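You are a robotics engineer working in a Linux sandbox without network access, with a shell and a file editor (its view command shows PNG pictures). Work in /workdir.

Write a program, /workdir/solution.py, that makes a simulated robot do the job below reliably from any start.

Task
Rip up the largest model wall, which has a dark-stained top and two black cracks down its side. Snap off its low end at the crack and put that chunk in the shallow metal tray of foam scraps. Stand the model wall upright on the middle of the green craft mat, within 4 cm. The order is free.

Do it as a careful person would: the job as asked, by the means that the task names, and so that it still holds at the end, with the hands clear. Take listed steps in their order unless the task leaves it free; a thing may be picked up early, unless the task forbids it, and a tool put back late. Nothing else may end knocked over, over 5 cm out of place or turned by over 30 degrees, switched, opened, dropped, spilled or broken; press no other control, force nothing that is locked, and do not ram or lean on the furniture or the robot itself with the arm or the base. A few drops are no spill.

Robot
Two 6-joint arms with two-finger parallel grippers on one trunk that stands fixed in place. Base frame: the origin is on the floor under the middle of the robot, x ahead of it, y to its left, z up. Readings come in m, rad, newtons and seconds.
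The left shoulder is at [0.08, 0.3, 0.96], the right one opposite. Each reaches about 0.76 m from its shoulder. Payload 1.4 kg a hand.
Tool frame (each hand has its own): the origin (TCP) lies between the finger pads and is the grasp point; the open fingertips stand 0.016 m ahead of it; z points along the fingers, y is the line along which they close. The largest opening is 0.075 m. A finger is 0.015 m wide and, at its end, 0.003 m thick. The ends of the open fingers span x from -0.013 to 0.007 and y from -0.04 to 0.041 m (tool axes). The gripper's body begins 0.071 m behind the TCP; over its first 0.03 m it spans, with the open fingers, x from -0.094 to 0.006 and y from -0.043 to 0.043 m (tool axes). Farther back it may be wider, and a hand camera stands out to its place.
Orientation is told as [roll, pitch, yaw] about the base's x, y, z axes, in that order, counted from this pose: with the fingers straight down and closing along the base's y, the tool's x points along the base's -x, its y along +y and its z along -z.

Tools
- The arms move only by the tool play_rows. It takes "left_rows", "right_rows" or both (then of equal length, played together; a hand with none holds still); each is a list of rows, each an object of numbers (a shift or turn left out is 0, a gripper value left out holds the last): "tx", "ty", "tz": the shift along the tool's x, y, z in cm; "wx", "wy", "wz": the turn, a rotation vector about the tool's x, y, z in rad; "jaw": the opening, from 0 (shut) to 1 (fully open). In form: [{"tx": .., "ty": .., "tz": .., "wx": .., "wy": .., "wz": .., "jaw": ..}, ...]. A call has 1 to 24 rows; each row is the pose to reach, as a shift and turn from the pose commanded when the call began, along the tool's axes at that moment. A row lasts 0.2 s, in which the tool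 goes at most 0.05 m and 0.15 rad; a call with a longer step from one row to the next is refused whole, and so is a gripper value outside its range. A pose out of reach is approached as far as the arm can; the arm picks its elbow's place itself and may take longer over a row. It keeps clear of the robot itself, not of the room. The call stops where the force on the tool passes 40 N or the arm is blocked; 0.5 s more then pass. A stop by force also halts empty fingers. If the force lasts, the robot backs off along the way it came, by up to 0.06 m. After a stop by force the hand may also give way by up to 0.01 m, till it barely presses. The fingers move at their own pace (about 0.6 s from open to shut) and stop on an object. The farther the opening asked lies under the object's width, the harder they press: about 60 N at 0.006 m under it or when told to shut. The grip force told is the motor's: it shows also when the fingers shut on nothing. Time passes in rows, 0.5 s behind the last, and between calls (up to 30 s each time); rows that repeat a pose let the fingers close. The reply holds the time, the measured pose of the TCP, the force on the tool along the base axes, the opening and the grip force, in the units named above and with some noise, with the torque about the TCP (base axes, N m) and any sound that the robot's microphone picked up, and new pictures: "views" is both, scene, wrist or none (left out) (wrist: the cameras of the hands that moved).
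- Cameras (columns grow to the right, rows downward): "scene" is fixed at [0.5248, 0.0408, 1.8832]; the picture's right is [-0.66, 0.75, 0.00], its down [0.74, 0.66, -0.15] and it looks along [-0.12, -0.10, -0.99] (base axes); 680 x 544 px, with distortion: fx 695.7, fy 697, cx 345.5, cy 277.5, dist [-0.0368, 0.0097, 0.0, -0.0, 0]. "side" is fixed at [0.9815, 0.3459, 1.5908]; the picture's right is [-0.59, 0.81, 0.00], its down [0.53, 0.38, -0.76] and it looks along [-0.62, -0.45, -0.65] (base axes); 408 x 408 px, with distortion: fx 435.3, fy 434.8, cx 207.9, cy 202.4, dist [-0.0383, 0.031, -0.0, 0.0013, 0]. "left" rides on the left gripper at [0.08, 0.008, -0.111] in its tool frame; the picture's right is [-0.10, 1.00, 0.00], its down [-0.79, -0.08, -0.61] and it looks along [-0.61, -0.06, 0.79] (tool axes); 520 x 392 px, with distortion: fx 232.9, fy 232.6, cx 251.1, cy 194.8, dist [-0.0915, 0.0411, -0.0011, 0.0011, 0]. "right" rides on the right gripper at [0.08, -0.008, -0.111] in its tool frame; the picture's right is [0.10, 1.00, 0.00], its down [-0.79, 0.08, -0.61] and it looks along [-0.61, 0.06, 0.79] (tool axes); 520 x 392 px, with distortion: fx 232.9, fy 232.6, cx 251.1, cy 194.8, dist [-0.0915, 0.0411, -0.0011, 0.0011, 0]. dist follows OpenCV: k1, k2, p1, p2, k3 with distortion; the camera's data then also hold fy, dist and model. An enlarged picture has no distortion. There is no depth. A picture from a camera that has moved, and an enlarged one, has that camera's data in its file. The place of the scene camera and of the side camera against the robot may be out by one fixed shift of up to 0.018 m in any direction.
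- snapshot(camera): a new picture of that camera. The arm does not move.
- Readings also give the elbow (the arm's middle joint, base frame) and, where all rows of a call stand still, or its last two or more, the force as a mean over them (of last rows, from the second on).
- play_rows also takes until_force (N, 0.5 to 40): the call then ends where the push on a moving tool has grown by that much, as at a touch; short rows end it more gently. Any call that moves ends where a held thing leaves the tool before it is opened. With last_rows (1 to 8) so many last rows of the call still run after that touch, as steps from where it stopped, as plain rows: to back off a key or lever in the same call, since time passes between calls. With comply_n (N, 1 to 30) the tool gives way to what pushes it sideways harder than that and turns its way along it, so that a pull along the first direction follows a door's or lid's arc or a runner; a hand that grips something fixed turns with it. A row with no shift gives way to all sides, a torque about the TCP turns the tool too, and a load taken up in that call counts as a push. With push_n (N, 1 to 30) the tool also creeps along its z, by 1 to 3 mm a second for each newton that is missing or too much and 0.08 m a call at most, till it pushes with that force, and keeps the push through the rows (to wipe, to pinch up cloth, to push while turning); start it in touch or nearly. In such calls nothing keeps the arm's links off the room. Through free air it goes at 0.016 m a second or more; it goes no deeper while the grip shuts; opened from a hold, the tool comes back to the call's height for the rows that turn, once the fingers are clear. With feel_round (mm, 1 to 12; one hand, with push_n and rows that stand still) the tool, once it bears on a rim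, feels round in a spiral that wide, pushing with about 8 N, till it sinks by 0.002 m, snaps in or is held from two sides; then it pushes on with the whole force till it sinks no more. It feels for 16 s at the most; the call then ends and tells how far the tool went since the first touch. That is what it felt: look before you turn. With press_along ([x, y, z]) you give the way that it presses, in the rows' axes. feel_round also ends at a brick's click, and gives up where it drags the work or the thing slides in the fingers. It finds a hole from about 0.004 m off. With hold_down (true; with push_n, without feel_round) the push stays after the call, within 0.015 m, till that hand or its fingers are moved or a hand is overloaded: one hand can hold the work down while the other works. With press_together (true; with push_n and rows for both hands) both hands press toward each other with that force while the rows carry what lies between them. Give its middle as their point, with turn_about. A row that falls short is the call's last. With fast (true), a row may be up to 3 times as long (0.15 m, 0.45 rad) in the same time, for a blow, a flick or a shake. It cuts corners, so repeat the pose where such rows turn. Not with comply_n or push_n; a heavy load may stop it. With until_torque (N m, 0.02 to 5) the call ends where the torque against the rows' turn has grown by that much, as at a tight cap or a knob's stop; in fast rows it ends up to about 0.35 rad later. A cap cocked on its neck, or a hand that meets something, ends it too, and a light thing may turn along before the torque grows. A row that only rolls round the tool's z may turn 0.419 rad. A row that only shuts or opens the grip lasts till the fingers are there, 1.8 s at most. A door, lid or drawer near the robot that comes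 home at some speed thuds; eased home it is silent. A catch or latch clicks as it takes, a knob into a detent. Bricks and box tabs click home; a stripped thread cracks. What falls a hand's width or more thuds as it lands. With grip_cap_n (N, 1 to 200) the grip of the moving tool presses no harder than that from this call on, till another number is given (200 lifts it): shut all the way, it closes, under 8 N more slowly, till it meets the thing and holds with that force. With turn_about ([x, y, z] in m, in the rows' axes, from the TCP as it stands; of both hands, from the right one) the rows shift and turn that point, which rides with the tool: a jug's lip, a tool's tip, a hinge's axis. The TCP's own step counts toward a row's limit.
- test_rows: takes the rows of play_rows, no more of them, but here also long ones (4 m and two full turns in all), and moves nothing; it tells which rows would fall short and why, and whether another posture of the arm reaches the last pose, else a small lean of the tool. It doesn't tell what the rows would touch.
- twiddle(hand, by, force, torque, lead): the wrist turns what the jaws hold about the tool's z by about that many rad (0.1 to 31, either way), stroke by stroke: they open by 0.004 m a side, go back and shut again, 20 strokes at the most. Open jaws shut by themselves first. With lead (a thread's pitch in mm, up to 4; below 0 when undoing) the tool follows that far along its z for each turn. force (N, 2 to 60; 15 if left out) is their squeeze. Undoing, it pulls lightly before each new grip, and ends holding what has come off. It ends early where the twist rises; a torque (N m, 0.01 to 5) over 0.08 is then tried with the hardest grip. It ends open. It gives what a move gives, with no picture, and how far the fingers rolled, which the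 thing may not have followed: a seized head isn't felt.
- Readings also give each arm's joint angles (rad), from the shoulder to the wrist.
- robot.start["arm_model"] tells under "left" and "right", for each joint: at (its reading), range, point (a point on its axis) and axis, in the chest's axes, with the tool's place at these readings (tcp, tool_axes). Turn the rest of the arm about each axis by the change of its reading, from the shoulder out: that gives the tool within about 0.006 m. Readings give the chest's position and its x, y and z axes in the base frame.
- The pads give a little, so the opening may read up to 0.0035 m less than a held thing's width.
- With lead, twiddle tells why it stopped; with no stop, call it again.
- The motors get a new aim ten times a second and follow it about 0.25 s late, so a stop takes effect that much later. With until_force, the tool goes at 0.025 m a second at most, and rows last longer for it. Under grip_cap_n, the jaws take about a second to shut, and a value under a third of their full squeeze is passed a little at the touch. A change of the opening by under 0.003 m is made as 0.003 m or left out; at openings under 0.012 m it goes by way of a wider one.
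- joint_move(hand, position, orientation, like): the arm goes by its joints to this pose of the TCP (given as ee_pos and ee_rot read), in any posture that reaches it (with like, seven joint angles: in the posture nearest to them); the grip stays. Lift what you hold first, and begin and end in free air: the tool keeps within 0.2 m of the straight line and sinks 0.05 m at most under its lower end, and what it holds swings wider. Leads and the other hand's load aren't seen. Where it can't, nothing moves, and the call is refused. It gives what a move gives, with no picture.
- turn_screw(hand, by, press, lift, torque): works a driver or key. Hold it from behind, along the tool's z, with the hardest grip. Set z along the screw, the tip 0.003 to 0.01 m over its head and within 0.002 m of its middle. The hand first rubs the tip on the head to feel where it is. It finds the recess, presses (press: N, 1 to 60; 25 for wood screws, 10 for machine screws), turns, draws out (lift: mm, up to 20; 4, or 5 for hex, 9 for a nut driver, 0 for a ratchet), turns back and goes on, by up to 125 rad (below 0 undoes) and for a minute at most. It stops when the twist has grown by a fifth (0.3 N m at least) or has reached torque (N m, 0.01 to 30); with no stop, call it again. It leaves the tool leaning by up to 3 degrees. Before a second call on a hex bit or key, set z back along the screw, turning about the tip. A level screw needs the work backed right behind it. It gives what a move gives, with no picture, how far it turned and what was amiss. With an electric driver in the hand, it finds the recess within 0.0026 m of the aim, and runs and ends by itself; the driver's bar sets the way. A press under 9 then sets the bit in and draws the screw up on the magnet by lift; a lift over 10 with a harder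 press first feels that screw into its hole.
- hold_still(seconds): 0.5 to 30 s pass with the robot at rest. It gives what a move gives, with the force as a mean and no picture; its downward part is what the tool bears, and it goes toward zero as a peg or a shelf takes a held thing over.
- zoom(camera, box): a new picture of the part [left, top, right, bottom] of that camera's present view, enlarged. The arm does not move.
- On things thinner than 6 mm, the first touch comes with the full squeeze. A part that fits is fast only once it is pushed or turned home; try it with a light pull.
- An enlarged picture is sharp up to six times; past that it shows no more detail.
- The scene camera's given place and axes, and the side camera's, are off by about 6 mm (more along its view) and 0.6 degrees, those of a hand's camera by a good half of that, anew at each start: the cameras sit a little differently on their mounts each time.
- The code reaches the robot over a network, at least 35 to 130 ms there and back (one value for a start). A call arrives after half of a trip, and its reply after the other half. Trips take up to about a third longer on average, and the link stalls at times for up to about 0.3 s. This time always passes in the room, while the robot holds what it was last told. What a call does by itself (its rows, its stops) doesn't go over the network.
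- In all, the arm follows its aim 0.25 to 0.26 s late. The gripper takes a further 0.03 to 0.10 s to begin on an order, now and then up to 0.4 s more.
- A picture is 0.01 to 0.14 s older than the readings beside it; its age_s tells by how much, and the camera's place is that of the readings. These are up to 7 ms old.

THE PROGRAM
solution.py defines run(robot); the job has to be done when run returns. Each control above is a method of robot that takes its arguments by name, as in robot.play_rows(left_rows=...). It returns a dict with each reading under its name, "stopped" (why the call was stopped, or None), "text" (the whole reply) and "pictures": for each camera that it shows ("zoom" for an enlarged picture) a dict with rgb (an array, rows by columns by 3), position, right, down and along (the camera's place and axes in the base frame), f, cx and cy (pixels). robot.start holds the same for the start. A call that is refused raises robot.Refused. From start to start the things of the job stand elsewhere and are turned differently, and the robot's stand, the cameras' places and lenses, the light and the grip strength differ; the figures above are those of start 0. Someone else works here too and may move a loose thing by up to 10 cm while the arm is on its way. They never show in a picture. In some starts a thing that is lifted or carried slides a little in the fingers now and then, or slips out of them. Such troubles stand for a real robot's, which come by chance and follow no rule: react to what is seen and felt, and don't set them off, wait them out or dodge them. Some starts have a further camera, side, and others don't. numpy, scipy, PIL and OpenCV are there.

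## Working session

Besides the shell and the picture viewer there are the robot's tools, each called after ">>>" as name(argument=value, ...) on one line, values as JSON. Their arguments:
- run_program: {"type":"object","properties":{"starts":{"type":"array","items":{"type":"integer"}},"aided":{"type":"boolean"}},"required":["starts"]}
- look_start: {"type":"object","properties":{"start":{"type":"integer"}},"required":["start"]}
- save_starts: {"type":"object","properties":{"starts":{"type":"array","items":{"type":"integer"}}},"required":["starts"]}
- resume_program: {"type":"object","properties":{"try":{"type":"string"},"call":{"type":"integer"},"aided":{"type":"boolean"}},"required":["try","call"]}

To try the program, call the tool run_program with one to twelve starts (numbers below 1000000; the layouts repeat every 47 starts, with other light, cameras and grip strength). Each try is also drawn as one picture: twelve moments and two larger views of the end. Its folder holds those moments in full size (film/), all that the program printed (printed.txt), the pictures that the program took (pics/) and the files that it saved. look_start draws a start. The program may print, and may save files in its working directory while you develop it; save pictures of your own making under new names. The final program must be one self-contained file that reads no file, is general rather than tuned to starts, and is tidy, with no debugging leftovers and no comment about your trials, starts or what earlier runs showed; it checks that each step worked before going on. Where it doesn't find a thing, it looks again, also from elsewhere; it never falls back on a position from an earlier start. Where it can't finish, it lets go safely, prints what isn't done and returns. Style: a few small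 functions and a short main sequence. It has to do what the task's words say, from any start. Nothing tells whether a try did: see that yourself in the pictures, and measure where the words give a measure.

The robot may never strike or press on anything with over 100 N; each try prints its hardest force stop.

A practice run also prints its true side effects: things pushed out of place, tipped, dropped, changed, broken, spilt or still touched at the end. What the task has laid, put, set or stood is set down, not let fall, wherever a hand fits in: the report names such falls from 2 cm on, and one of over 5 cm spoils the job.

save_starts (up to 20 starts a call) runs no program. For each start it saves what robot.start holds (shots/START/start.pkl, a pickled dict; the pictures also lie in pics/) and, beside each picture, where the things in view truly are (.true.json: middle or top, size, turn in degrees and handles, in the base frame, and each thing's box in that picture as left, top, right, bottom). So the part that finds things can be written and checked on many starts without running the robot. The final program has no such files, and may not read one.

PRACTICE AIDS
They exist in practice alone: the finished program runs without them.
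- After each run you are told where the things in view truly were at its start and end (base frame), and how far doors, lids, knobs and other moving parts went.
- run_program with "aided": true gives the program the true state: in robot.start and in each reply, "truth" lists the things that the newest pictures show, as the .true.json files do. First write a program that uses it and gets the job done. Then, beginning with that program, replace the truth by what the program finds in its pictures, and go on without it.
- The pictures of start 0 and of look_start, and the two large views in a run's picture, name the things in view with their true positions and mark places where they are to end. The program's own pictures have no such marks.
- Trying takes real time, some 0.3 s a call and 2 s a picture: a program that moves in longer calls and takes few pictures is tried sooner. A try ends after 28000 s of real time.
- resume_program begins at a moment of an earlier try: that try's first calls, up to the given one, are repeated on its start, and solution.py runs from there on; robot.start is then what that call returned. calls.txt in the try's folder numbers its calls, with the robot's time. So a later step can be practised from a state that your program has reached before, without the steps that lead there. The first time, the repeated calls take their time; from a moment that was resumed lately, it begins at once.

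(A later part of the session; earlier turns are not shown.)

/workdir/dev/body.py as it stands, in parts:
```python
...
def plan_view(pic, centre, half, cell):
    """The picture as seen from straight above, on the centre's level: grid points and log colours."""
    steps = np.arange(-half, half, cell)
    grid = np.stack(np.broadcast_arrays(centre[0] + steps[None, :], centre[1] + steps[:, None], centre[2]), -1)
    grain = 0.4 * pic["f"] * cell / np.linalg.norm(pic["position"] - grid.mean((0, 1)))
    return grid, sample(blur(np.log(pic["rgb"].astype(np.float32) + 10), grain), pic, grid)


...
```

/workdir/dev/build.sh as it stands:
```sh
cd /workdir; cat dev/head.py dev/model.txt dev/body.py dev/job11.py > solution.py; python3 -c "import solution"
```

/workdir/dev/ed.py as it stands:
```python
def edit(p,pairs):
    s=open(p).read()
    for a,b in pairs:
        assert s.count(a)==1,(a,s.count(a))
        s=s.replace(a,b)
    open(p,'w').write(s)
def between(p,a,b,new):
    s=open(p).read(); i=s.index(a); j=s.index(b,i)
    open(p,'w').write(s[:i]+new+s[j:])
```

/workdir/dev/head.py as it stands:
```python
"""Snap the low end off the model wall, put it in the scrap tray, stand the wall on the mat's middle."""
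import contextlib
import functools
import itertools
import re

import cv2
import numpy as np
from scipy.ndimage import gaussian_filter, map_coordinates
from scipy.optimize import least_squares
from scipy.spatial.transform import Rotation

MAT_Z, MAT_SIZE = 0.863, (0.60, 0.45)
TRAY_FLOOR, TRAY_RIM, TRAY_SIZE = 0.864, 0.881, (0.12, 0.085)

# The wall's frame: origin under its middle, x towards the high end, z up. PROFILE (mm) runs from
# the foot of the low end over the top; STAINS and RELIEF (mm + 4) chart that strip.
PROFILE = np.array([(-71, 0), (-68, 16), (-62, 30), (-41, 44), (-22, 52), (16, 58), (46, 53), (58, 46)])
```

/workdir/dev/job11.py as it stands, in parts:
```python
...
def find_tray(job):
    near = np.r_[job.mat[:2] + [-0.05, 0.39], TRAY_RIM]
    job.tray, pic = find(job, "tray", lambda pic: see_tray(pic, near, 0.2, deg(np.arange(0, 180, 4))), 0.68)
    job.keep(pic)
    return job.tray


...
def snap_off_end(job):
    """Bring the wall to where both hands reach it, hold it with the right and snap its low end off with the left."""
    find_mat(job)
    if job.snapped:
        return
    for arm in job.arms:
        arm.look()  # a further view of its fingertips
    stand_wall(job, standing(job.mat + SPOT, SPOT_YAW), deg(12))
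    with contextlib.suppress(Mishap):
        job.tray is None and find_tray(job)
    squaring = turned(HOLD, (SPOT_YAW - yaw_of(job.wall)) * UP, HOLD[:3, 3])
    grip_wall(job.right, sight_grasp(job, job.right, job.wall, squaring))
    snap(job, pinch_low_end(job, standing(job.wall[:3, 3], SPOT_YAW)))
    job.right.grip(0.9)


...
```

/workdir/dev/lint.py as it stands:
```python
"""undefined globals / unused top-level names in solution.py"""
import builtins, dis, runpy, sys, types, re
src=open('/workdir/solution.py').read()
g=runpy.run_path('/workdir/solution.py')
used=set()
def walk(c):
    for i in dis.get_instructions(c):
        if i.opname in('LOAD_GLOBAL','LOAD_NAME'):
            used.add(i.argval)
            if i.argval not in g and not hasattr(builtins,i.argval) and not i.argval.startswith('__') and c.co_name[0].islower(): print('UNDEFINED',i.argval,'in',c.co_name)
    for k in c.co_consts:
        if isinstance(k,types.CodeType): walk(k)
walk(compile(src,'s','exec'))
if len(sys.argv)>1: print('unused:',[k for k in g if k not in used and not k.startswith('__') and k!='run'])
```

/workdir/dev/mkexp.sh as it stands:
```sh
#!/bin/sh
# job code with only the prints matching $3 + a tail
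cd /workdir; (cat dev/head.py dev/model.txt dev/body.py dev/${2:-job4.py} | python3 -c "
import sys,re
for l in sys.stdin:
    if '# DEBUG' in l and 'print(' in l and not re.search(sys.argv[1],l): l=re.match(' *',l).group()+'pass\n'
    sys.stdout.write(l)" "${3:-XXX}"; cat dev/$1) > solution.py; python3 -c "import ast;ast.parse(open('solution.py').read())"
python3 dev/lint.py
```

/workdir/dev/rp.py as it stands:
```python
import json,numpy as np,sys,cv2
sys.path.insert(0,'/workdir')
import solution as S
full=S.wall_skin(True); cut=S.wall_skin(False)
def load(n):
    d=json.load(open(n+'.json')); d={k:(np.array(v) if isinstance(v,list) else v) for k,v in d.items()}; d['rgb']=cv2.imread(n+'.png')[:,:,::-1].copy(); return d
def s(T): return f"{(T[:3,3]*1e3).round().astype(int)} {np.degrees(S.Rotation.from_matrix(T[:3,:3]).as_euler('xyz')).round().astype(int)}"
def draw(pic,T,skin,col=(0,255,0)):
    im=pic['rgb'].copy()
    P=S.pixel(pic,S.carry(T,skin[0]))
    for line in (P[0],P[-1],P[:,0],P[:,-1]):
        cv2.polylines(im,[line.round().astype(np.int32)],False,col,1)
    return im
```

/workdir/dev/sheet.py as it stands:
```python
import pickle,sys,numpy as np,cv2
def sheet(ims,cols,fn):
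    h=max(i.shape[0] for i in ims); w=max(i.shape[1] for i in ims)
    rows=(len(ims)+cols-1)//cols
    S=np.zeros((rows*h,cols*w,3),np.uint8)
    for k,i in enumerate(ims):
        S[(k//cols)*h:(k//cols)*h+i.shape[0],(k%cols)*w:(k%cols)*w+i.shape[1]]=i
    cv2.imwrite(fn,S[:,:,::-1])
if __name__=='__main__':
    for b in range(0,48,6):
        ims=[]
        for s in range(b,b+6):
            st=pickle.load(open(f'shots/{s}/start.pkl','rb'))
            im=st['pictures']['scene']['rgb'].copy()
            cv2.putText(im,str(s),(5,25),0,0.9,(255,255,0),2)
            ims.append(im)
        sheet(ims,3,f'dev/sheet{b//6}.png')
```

```bash
cd /workdir && (OPENBLAS_NUM_THREADS=1 python3 dev/t_sim.py 3 > dev/sim.txt 2>&1; echo done)
```

```text
Still running in the background as job /tmp/bash_jobs.1000/9331facb58d4 (pid 11666).
```

```bash
cd /workdir && cat dev/sim.txt | cut -c1-900 | head -70
```

```text
Counter({2: 121, 3: 17, 1: 3}) s/plan 5.534774787008903 9.438735723495483
Counter({('0', '0', '0'): 260, ('0', '10', '0'): 11, ('0', '18', '0'): 9, ('7', '18', '0'): 7, ('0', '0', '7'): 3, ('0', '0', '14'): 2, ('0', '10', '7'): 2, ('14', '10', '0'): 1, ('14', '17', '0'): 1})
```

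```bash
cd /workdir && python3 - <<'E'
import sys; sys.path.insert(0,'dev')
from ed import *
edit('dev/job11.py',[('''    with contextlib.suppress(Mishap):
        job.tray is None and find_tray(job)
''','''    with contextlib.suppress(Mishap):
        find_tray(job)  # while no arm hides it
''')])
E
cat > dev/log.py <<'E'


_print = print
def print(*a, **k):
    with open('log.txt', 'a') as f:
        _print(*a, file=f)
    if str(a[0]).startswith(('Trouble', 'Not done')):
        _print(*a)
_views = views
def views(job):
    print('  t=%.0f' % job.readings['time_s'])
    return _views(job)
_let_go = let_go
class Quit(BaseException): pass
def let_go(job, keep_chunk):
    _let_go(job, keep_chunk)
    job.troubles = getattr(job, 'troubles', 0) + 1
    if job.troubles > 4 or job.readings['time_s'] > 450: raise Quit
_run = run
def run(robot):
    try: _run(robot)
    except Quit: print('Not done: practice cut')
E
sh dev/mkexp.sh log.py job11.py '.'
```

```text
(no output)
```

>>> run_program(starts=[126,132,135,137,138,139,140])

```text
start 126: the program ran to its end; ended at 209 s after 134 calls; force stops 0; side effects: none; picture: runs/074_start126/film.png
truly, at the start (base frame, m): cracked wall end middle [0.57, -0.119, 0.88], turned 118.0 degrees; scrap tray middle [0.592, 0.207, 0.871], turned -92.0 degrees; model wall middle [0.54, -0.062, 0.895], turned 118.0 degrees; middle of the craft mat top [0.662, -0.204, 0.863], turned 90.0 degrees; red paint brush middle [0.459, -0.182, 0.867], turned 91.0 degrees; black paint bottle middle [0.5, 0.3, 0.909], turned 65.0 degrees; dryer heat switch middle [0.581, -0.374, 0.902], slid to 0.01 (shut 0.0, open 0.02); lid middle [0.5, 0.3, 0.953], turned 65.0 degrees; white paint bottle middle [0.508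, 0.358, 0.909], turned 77.0 degrees; lid middle [0.508, 0.358, 0.953], turned 77.0 degrees; grey paint bottle middle [0.5, 0.416, 0.909], turned 89.0 degrees; dryer speed switch middle [0.587, -0.426, 0.91], slid to 0.0 (shut 0.0, open 0.02); lid middle [0.5, 0.416, 0.953], turned 89.0 degrees; umber paint bottle middle [0.508, 0.474, 0.909], turned 101.0 degrees; foam offcut middle [0.573, 0.238, 0.869], turned 178.0 degrees; lid middle [0.508, 0.474, 0.953], turned 101.0 degrees
truly, at the end (base frame, m): cracked wall end middle [0.588, 0.203, 0.881], turned 39.0 degrees; scrap tray middle [0.593, 0.207, 0.871], turned -92.0 degrees; model wall middle [0.661, -0.202, 0.895], turned -178.0 degrees; middle of the craft mat top [0.662, -0.204, 0.863], turned 90.0 degrees; lid middle [0.5, 0.3, 0.953], turned 65.0 degrees; lid middle [0.508, 0.358, 0.953], turned 77.0 degrees; lid middle [0.5, 0.416, 0.953], turned 89.0 degrees; black paint bottle middle [0.5, 0.3, 0.909], turned 65.0 degrees; white paint bottle middle [0.508, 0.358, 0.909], turned 77.0 degrees; grey paint bottle middle [0.5, 0.416, 0.909], turned 89.0 degrees; lid middle [0.508, 0.474, 0.953], turned 101.0 degrees; umber paint bottle middle [0.508, 0.474, 0.909], turned 101.0 degrees; lid middle [0.5, 0.532, 0.953], turned 113.0 degrees; ochre paint bottle middle [0.5, 0.532, 0.909], turned 113.0 degrees; red paint brush middle [0.459, -0.182, 0.867], turned 91.0 degrees; dryer heat switch middle [0.581, -0.374, 0.902], slid to 0.01 (shut 0.0, open 0.02)
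truly, parts that move: dryer heat switch slides from 0 (shut) to 20 (open) mm: 10 at the start, 10 to 10 on the way, 10 at the end; dryer speed switch slides from 0 (shut) to 20 (open) mm: 0 at the start, 0 to 0 on the way, 0 at the end

start 132: the program ran to its end; ended at 261 s after 170 calls; force stops 0; side effects: none; picture: runs/074_start132/film.png
truly, at the start (base frame, m): cracked wall end middle [0.591, -0.152, 0.88], turned 19.0 degrees; scrap tray middle [0.523, 0.19, 0.871], turned 22.0 degrees; model wall middle [0.652, -0.13, 0.895], turned 19.0 degrees; middle of the craft mat top [0.662, -0.204, 0.863], turned 90.0 degrees; red paint brush middle [0.459, -0.182, 0.867], turned 91.0 degrees; black paint bottle middle [0.5, 0.3, 0.909], turned 65.0 degrees; dryer heat switch middle [0.581, -0.374, 0.902], slid to 0.01 (shut 0.0, open 0.02); lid middle [0.5, 0.3, 0.953], turned 65.0 degrees; white paint bottle middle [0.508, 0.358, 0.909], turned 77.0 degrees; foam offcut middle [0.486, 0.186, 0.869], turned -68.0 degrees; lid middle [0.508, 0.358, 0.953], turned 77.0 degrees; grey paint bottle middle [0.5, 0.416, 0.909], turned 89.0 degrees; dryer speed switch middle [0.587, -0.426, 0.91], slid to 0.0 (shut 0.0, open 0.02); lid middle [0.5, 0.416, 0.953], turned 89.0 degrees; foam offcut middle [0.502, 0.16, 0.869], turned -68.0 degrees; umber paint bottle middle [0.508, 0.474, 0.909], turned 101.0 degrees
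truly, at the end (base frame, m): cracked wall end middle [0.544, 0.204, 0.875], turned 30.0 degrees; scrap tray middle [0.522, 0.191, 0.871], turned 22.0 degrees; model wall middle [0.675, -0.21, 0.895], turned 180.0 degrees; middle of the craft mat top [0.662, -0.204, 0.863], turned 90.0 degrees; lid middle [0.508, 0.358, 0.953], turned 77.0 degrees; lid middle [0.5, 0.3, 0.953], turned 65.0 degrees; lid middle [0.5, 0.416, 0.953], turned 89.0 degrees; white paint bottle middle [0.508, 0.358, 0.909], turned 77.0 degrees; black paint bottle middle [0.5, 0.3, 0.909], turned 65.0 degrees; grey paint bottle middle [0.5, 0.416, 0.909], turned 89.0 degrees; lid middle [0.508, 0.474, 0.953], turned 101.0 degrees; umber paint bottle middle [0.508, 0.474, 0.909], turned 101.0 degrees; lid middle [0.5, 0.532, 0.953], turned 113.0 degrees; ochre paint bottle middle [0.5, 0.532, 0.909], turned 113.0 degrees; foam offcut middle [0.485, 0.187, 0.869], turned -68.0 degrees; red paint brush middle [0.459, -0.182, 0.867], turned 91.0 degrees
truly, parts that move: dryer heat switch slides from 0 (shut) to 20 (open) mm: 10 at the start, 10 to 10 on the way, 10 at the end; dryer speed switch slides from 0 (shut) to 20 (open) mm: 0 at the start, 0 to 0 on the way, 0 at the end
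Trouble: stopped in row 16 (right hand): the held thing left the tool; the commanded pose is now the measured one

start 135: the program ran to its end; ended at 185 s after 135 calls; force stops 0; side effects: none; picture: runs/074_start135/film.png
truly, at the start (base frame, m): cracked wall end middle [0.509, -0.068, 0.88], turned -150.0 degrees; scrap tray middle [0.403, 0.242, 0.871], turned -27.0 degrees; model wall middle [0.453, -0.1, 0.895], turned -150.0 degrees; middle of the craft mat top [0.562, -0.154, 0.863], turned 90.0 degrees; foam offcut middle [0.367, 0.238, 0.869], turned -117.0 degrees; dryer heat switch middle [0.481, -0.324, 0.902], slid to 0.01 (shut 0.0, open 0.02); foam offcut middle [0.376, 0.267, 0.869], turned -117.0 degrees; dryer speed switch middle [0.487, -0.376, 0.91], slid to 0.0 (shut 0.0, open 0.02); foam offcut middle [0.434, 0.214, 0.869], turned -117.0 degrees; black paint bottle middle [0.4, 0.35, 0.909], turned 65.0 degrees; lid middle [0.4, 0.35, 0.953], turned 65.0 degrees; hair dryer middle [0.537, -0.369, 0.9], turned 6.0 degrees; red paint brush middle [0.359, -0.132, 0.867], turned 91.0 degrees; white paint bottle middle [0.408, 0.408, 0.909], turned 77.0 degrees; lid middle [0.408, 0.408, 0.953], turned 77.0 degrees; long palette middle [0.443, 0.084, 0.864], turned 90.0 degrees
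truly, at the end (base frame, m): cracked wall end middle [0.386, 0.251, 0.881], turned -32.0 degrees; scrap tray middle [0.401, 0.241, 0.871], turned -28.0 degrees; model wall middle [0.56, -0.143, 0.895], turned -180.0 degrees; middle of the craft mat top [0.562, -0.154, 0.863], turned 90.0 degrees; lid middle [0.4, 0.35, 0.953], turned 65.0 degrees; lid middle [0.408, 0.408, 0.953], turned 77.0 degrees; lid middle [0.4, 0.466, 0.953], turned 89.0 degrees; black paint bottle middle [0.4, 0.35, 0.909], turned 65.0 degrees; white paint bottle middle [0.408, 0.408, 0.909], turned 77.0 degrees; grey paint bottle middle [0.4, 0.466, 0.909], turned 89.0 degrees; foam offcut middle [0.375, 0.266, 0.869], turned -118.0 degrees; lid middle [0.408, 0.524, 0.953], turned 101.0 degrees; foam offcut middle [0.348, 0.238, 0.871], turned -87.0 degrees; dryer speed switch middle [0.487, -0.376, 0.91], slid to 0.0 (shut 0.0, open 0.02); dryer heat switch middle [0.481, -0.324, 0.902], slid to 0.01 (shut 0.0, open 0.02); umber paint bottle middle [0.408, 0.524, 0.909], turned 101.0 degrees
truly, parts that move: dryer heat switch slides from 0 (shut) to 20 (open) mm: 10 at the start, 10 to 10 on the way, 10 at the end; dryer speed switch slides from 0 (shut) to 20 (open) mm: 0 at the start, 0 to 0 on the way, 0 at the end

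start 137: the program ran to its end; ended at 235 s after 159 calls; force stops 0; side effects: none; picture: runs/074_start137/film.png
truly, at the start (base frame, m): cracked wall end middle [0.662, -0.147, 0.88], turned 154.0 degrees; scrap tray middle [0.565, 0.189, 0.871], turned 152.0 degrees; model wall middle [0.604, -0.119, 0.895], turned 154.0 degrees; middle of the craft mat top [0.612, -0.204, 0.863], turned 90.0 degrees; red paint brush middle [0.411, -0.182, 0.867], turned 90.0 degrees; black paint bottle middle [0.45, 0.3, 0.909], turned 65.0 degrees; dryer heat switch middle [0.531, -0.374, 0.902], slid to 0.01 (shut 0.0, open 0.02); lid middle [0.45, 0.3, 0.953], turned 65.0 degrees; white paint bottle middle [0.458, 0.358, 0.909], turned 77.0 degrees; lid middle [0.458, 0.358, 0.953], turned 77.0 degrees; dryer speed switch middle [0.537, -0.426, 0.91], slid to 0.0 (shut 0.0, open 0.02); grey paint bottle middle [0.45, 0.416, 0.909], turned 89.0 degrees; lid middle [0.45, 0.416, 0.953], turned 89.0 degrees; umber paint bottle middle [0.458, 0.474, 0.909], turned 101.0 degrees; craft mat middle [0.612, -0.204, 0.861], turned 90.0 degrees; lid middle [0.458, 0.474, 0.953], turned 101.0 degrees
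truly, at the end (base frame, m): cracked wall end middle [0.56, 0.193, 0.881], turned -16.0 degrees; scrap tray middle [0.567, 0.189, 0.871], turned 152.0 degrees; model wall middle [0.606, -0.199, 0.895], turned -176.0 degrees; middle of the craft mat top [0.612, -0.204, 0.863], turned 90.0 degrees; lid middle [0.458, 0.358, 0.953], turned 77.0 degrees; lid middle [0.45, 0.416, 0.953], turned 89.0 degrees; lid middle [0.45, 0.3, 0.953], turned 65.0 degrees; white paint bottle middle [0.458, 0.358, 0.909], turned 77.0 degrees; grey paint bottle middle [0.45, 0.416, 0.909], turned 89.0 degrees; black paint bottle middle [0.45, 0.3, 0.909], turned 65.0 degrees; lid middle [0.458, 0.474, 0.953], turned 101.0 degrees; umber paint bottle middle [0.458, 0.474, 0.909], turned 101.0 degrees; lid middle [0.45, 0.532, 0.953], turned 113.0 degrees; dryer heat switch middle [0.531, -0.374, 0.902], slid to 0.01 (shut 0.0, open 0.02); red paint brush middle [0.411, -0.182, 0.867], turned 90.0 degrees; ochre paint bottle middle [0.45, 0.532, 0.909], turned 113.0 degrees
truly, parts that move: dryer heat switch slides from 0 (shut) to 20 (open) mm: 10 at the start, 10 to 10 on the way, 10 at the end; dryer speed switch slides from 0 (shut) to 20 (open) mm: 0 at the start, 0 to 0 on the way, 0 at the end

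start 138: the program ran to its end; ended at 200 s after 138 calls; force stops 0; side effects: none; picture: runs/074_start138/film.png
truly, at the start (base frame, m): cracked wall end middle [0.504, -0.151, 0.88], turned -80.0 degrees; scrap tray middle [0.447, 0.161, 0.871], turned 179.0 degrees; model wall middle [0.515, -0.214, 0.895], turned -80.0 degrees; middle of the craft mat top [0.562, -0.254, 0.863], turned 90.0 degrees; red paint brush middle [0.359, -0.232, 0.867], turned 91.0 degrees; dryer heat switch middle [0.481, -0.424, 0.902], slid to 0.01 (shut 0.0, open 0.02); craft mat middle [0.562, -0.254, 0.861], turned 90.0 degrees; lid middle [0.4, 0.482, 0.953], turned 113.0 degrees; dryer speed switch middle [0.487, -0.476, 0.91], slid to 0.0 (shut 0.0, open 0.02); lid middle [0.408, 0.424, 0.953], turned 101.0 degrees; lid middle [0.4, 0.366, 0.953], turned 89.0 degrees; ochre paint bottle middle [0.4, 0.482, 0.909], turned 113.0 degrees; umber paint bottle middle [0.408, 0.424, 0.909], turned 101.0 degrees; square palette middle [0.498, -0.088, 0.864], turned 90.0 degrees; grey paint bottle middle [0.4, 0.366, 0.909], turned 89.0 degrees; lid middle [0.408, 0.308, 0.953], turned 77.0 degrees
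truly, at the end (base frame, m): cracked wall end middle [0.441, 0.162, 0.881], turned 2.0 degrees; scrap tray middle [0.449, 0.161, 0.871], turned 179.0 degrees; model wall middle [0.562, -0.244, 0.895], turned 180.0 degrees; middle of the craft mat top [0.562, -0.254, 0.863], turned 90.0 degrees; lid middle [0.4, 0.366, 0.953], turned 89.0 degrees; lid middle [0.408, 0.308, 0.953], turned 77.0 degrees; lid middle [0.408, 0.424, 0.953], turned 101.0 degrees; grey paint bottle middle [0.4, 0.366, 0.909], turned 89.0 degrees; lid middle [0.4, 0.25, 0.953], turned 65.0 degrees; lid middle [0.4, 0.482, 0.953], turned 113.0 degrees; white paint bottle middle [0.408, 0.308, 0.909], turned 77.0 degrees; umber paint bottle middle [0.408, 0.424, 0.909], turned 101.0 degrees; black paint bottle middle [0.4, 0.25, 0.909], turned 65.0 degrees; ochre paint bottle middle [0.4, 0.482, 0.909], turned 113.0 degrees; red paint brush middle [0.359, -0.232, 0.867], turned 91.0 degrees; dryer heat switch middle [0.481, -0.424, 0.902], slid to 0.01 (shut 0.0, open 0.02)
truly, parts that move: dryer heat switch slides from 0 (shut) to 20 (open) mm: 10 at the start, 10 to 10 on the way, 10 at the end; dryer speed switch slides from 0 (shut) to 20 (open) mm: 0 at the start, 0 to 0 on the way, 0 at the end
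Trouble: the wall is not where it was

start 139: the program ran to its end; ended at 193 s after 133 calls; force stops 0; side effects: none; picture: runs/074_start139/film.png
truly, at the start (base frame, m): cracked wall end middle [0.518, 0.026, 0.883], turned -166.0 degrees; scrap tray middle [0.474, 0.219, 0.871], turned -175.0 degrees; model wall middle [0.455, 0.01, 0.896], turned -166.0 degrees; middle of the craft mat top [0.612, -0.154, 0.863], turned 90.0 degrees; dryer heat switch middle [0.531, -0.324, 0.902], slid to 0.01 (shut 0.0, open 0.02); foam offcut middle [0.433, 0.227, 0.869], turned 95.0 degrees; black paint bottle middle [0.45, 0.35, 0.909], turned 65.0 degrees; dryer speed switch middle [0.537, -0.376, 0.91], slid to 0.0 (shut 0.0, open 0.02); lid middle [0.45, 0.35, 0.953], turned 65.0 degrees; red paint brush middle [0.409, -0.132, 0.867], turned 91.0 degrees; white paint bottle middle [0.458, 0.408, 0.909], turned 77.0 degrees; lid middle [0.458, 0.408, 0.953], turned 77.0 degrees; foam offcut middle [0.502, 0.241, 0.869], turned 95.0 degrees; hair dryer middle [0.587, -0.369, 0.9], turned 6.0 degrees; foam offcut middle [0.51, 0.212, 0.869], turned 95.0 degrees; grey paint bottle middle [0.45, 0.466, 0.909], turned 89.0 degrees
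truly, at the end (base frame, m): cracked wall end middle [0.498, 0.211, 0.877], turned 4.0 degrees; scrap tray middle [0.474, 0.219, 0.871], turned -175.0 degrees; model wall middle [0.623, -0.15, 0.895], turned -179.0 degrees; middle of the craft mat top [0.612, -0.154, 0.863], turned 90.0 degrees; lid middle [0.45, 0.35, 0.953], turned 65.0 degrees; lid middle [0.458, 0.408, 0.953], turned 77.0 degrees; black paint bottle middle [0.45, 0.35, 0.909], turned 65.0 degrees; lid middle [0.45, 0.466, 0.953], turned 89.0 degrees; white paint bottle middle [0.458, 0.408, 0.909], turned 77.0 degrees; grey paint bottle middle [0.45, 0.466, 0.909], turned 89.0 degrees; foam offcut middle [0.434, 0.227, 0.869], turned 95.0 degrees; lid middle [0.458, 0.524, 0.953], turned 101.0 degrees; dryer speed switch middle [0.537, -0.376, 0.91], slid to 0.0 (shut 0.0, open 0.02); dryer heat switch middle [0.531, -0.324, 0.902], slid to 0.01 (shut 0.0, open 0.02); umber paint bottle middle [0.458, 0.524, 0.909], turned 101.0 degrees; foam offcut middle [0.503, 0.241, 0.869], turned 95.0 degrees
truly, parts that move: dryer heat switch slides from 0 (shut) to 20 (open) mm: 10 at the start, 10 to 10 on the way, 10 at the end; dryer speed switch slides from 0 (shut) to 20 (open) mm: 0 at the start, 0 to 0 on the way, 0 at the end
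Trouble: the wall is not where it was

start 140: the program ran to its end; ended at 232 s after 166 calls; force stops 0; side effects: none; picture: runs/074_start140/film.png
truly, at the start (base frame, m): cracked wall end middle [0.559, -0.164, 0.88], turned 15.0 degrees; scrap tray middle [0.558, 0.181, 0.871], turned 163.0 degrees; model wall middle [0.621, -0.147, 0.895], turned 15.0 degrees; middle of the craft mat top [0.612, -0.204, 0.863], turned 90.0 degrees; red paint brush middle [0.409, -0.182, 0.867], turned 91.0 degrees; black paint bottle middle [0.45, 0.3, 0.909], turned 65.0 degrees; lid middle [0.45, 0.3, 0.953], turned 65.0 degrees; white paint bottle middle [0.458, 0.358, 0.909], turned 77.0 degrees; lid middle [0.458, 0.358, 0.953], turned 77.0 degrees; grey paint bottle middle [0.45, 0.416, 0.909], turned 89.0 degrees; dryer speed switch middle [0.537, -0.426, 0.91], slid to 0.0 (shut 0.0, open 0.02); lid middle [0.45, 0.416, 0.953], turned 89.0 degrees; umber paint bottle middle [0.458, 0.474, 0.909], turned 101.0 degrees; craft mat middle [0.612, -0.204, 0.861], turned 90.0 degrees; foam offcut middle [0.523, 0.203, 0.869], turned 73.0 degrees; lid middle [0.458, 0.474, 0.953], turned 101.0 degrees
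truly, at the end (base frame, m): cracked wall end middle [0.548, 0.187, 0.881], turned -17.0 degrees; scrap tray middle [0.558, 0.181, 0.871], turned 163.0 degrees; model wall middle [0.608, -0.197, 0.895], turned -180.0 degrees; middle of the craft mat top [0.612, -0.204, 0.863], turned 90.0 degrees; lid middle [0.458, 0.358, 0.953], turned 77.0 degrees; lid middle [0.45, 0.3, 0.953], turned 65.0 degrees; lid middle [0.45, 0.416, 0.953], turned 89.0 degrees; white paint bottle middle [0.458, 0.358, 0.909], turned 77.0 degrees; black paint bottle middle [0.45, 0.3, 0.909], turned 65.0 degrees; grey paint bottle middle [0.45, 0.416, 0.909], turned 89.0 degrees; lid middle [0.458, 0.474, 0.953], turned 101.0 degrees; umber paint bottle middle [0.458, 0.474, 0.909], turned 101.0 degrees; lid middle [0.45, 0.532, 0.953], turned 113.0 degrees; dryer heat switch middle [0.531, -0.374, 0.902], slid to 0.01 (shut 0.0, open 0.02); red paint brush middle [0.409, -0.182, 0.867], turned 91.0 degrees; ochre paint bottle middle [0.45, 0.532, 0.909], turned 113.0 degrees
truly, parts that move: dryer speed switch slides from 0 (shut) to 20 (open) mm: 0 at the start, 0 to 0 on the way, 0 at the end; dryer heat switch slides from 0 (shut) to 20 (open) mm: 10 at the start, 10 to 10 on the way, 10 at the end
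```

```bash
cd /workdir && grep -A4 "^hand" runs/074_start135/log.txt | cut -c1-150; grep -h -A2 "tray eye" runs/07[04]_start*/log.txt | grep sink; ls runs/074_start135/pics/*.png | xargs -n1 basename | tail -16 | tr '\n' ' '; cat > dev/t_tr.py <<'E'
import sys,glob; sys.path.insert(0,'/workdir/dev')
from rp import *
from sheet import sheet
ims=[]
for run,c in [a.split(':') for a in sys.argv[1:]]:
    c=np.array([float(v) for v in c.split(',')]+[0.872])
    P=sorted(glob.glob(f'runs/{run}/pics/*_scene.png')); 
    for p in (P[1],P[-1]):
        pic=load(p[:-4]); g,v=S.plan_view(pic,c,0.085,0.0005); ims.append(np.clip(np.exp(np.nan_to_num(v))-10,0,255).astype(np.uint8)[::-1].copy())
    pic=load(sorted(glob.glob(f'runs/{run}/pics/*_left.png'))[-1][:-4]); ims.append(cv2.resize(pic['rgb'],(451,340)))
sheet(ims,3,'/workdir/dev/tmp.png')
E
sh dev/build.sh; python3 dev/t_tr.py 074_start135:0.405,0.24 074_start139:0.474,0.219
```

```text
hand [393 261 888] [180  25 150]
  tray eye 0.55 [393 248 869] [  0   0 152]
   sink [-3 -3 -4  0  0] lag 17 10.7 58.6 136.5
  t=138
chunk 0.38 [450 271 863] [  0   0 -29]
   sink [-3 -6 -3 -8 -2  0] lag 11 5.8 51.9 227.6
   sink [-3 -4 -1 -2] lag 13 4.5 50.7 150.0
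   sink [-4 -5 -2 -8 -2  0] lag 14 6.9 56.0 257.1
   sink [-3 -6 -4 -5 -3  0] lag 14 5.8 50.6 190.0
   sink [-6 -5 -3  0 -1  0] lag 8 5.3 55.6 155.4
   sink [0] lag 21 6.9 50.7 186.4
   sink [-3 -3 -4  0  0] lag 17 10.7 58.6 136.5
   sink [-4 -3 -3 -4 -1 -1] lag 14 6.3 56.3 183.9
   sink [-4 -5 -5 -2  0] lag 13 5.9 52.9 130.5
   sink [0] lag 24 11.1 53.5 127.5
   sink [-4 -5 -6 -1  0] lag 15 7.3 58.6 183.2
042_scene.png 044_right.png 047_right.png 056_left.png 058_left.png 062_left.png 065_left.png 106_scene.png 107_side.png 109_right.png 114_left.png 128_scene.png 129_scene.png 132_right.png 134_right.png 160_scene.png 
```

View /workdir/dev/tmp.png

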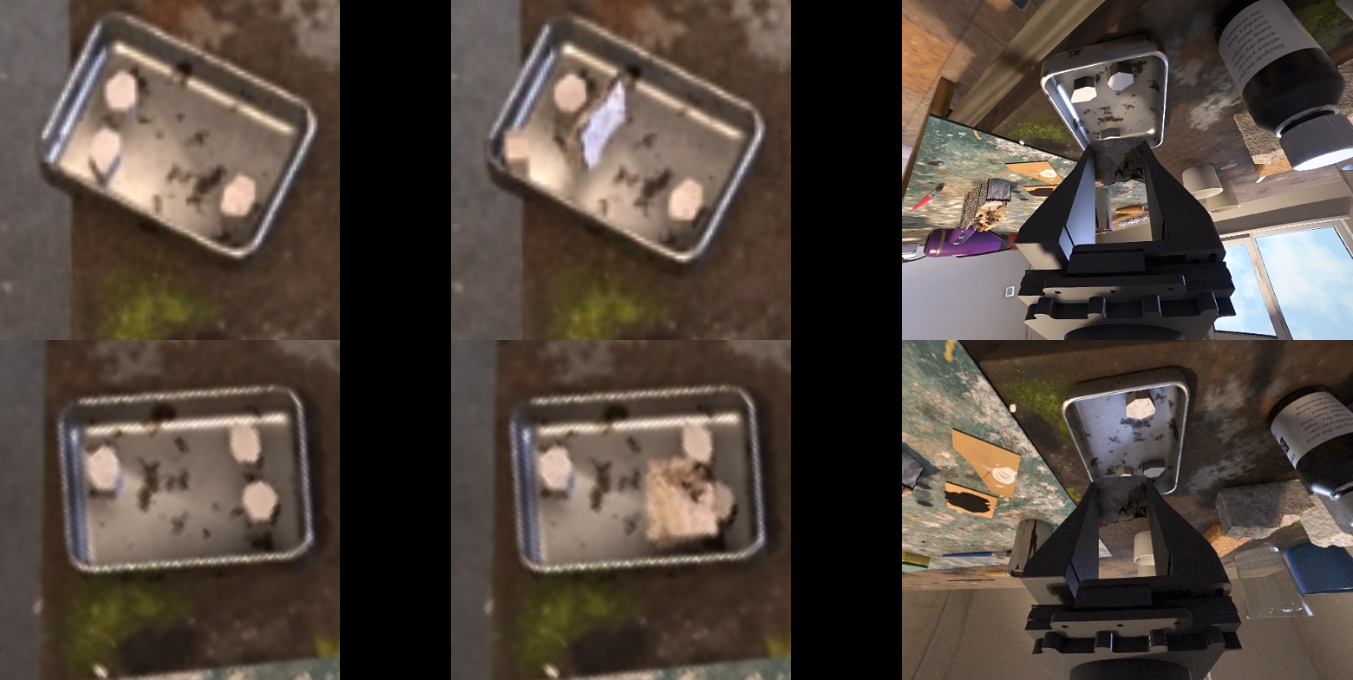

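```bash
cd /workdir; sh dev/mkexp.sh log.py job11.py '.'
```

```text
(no output)
```

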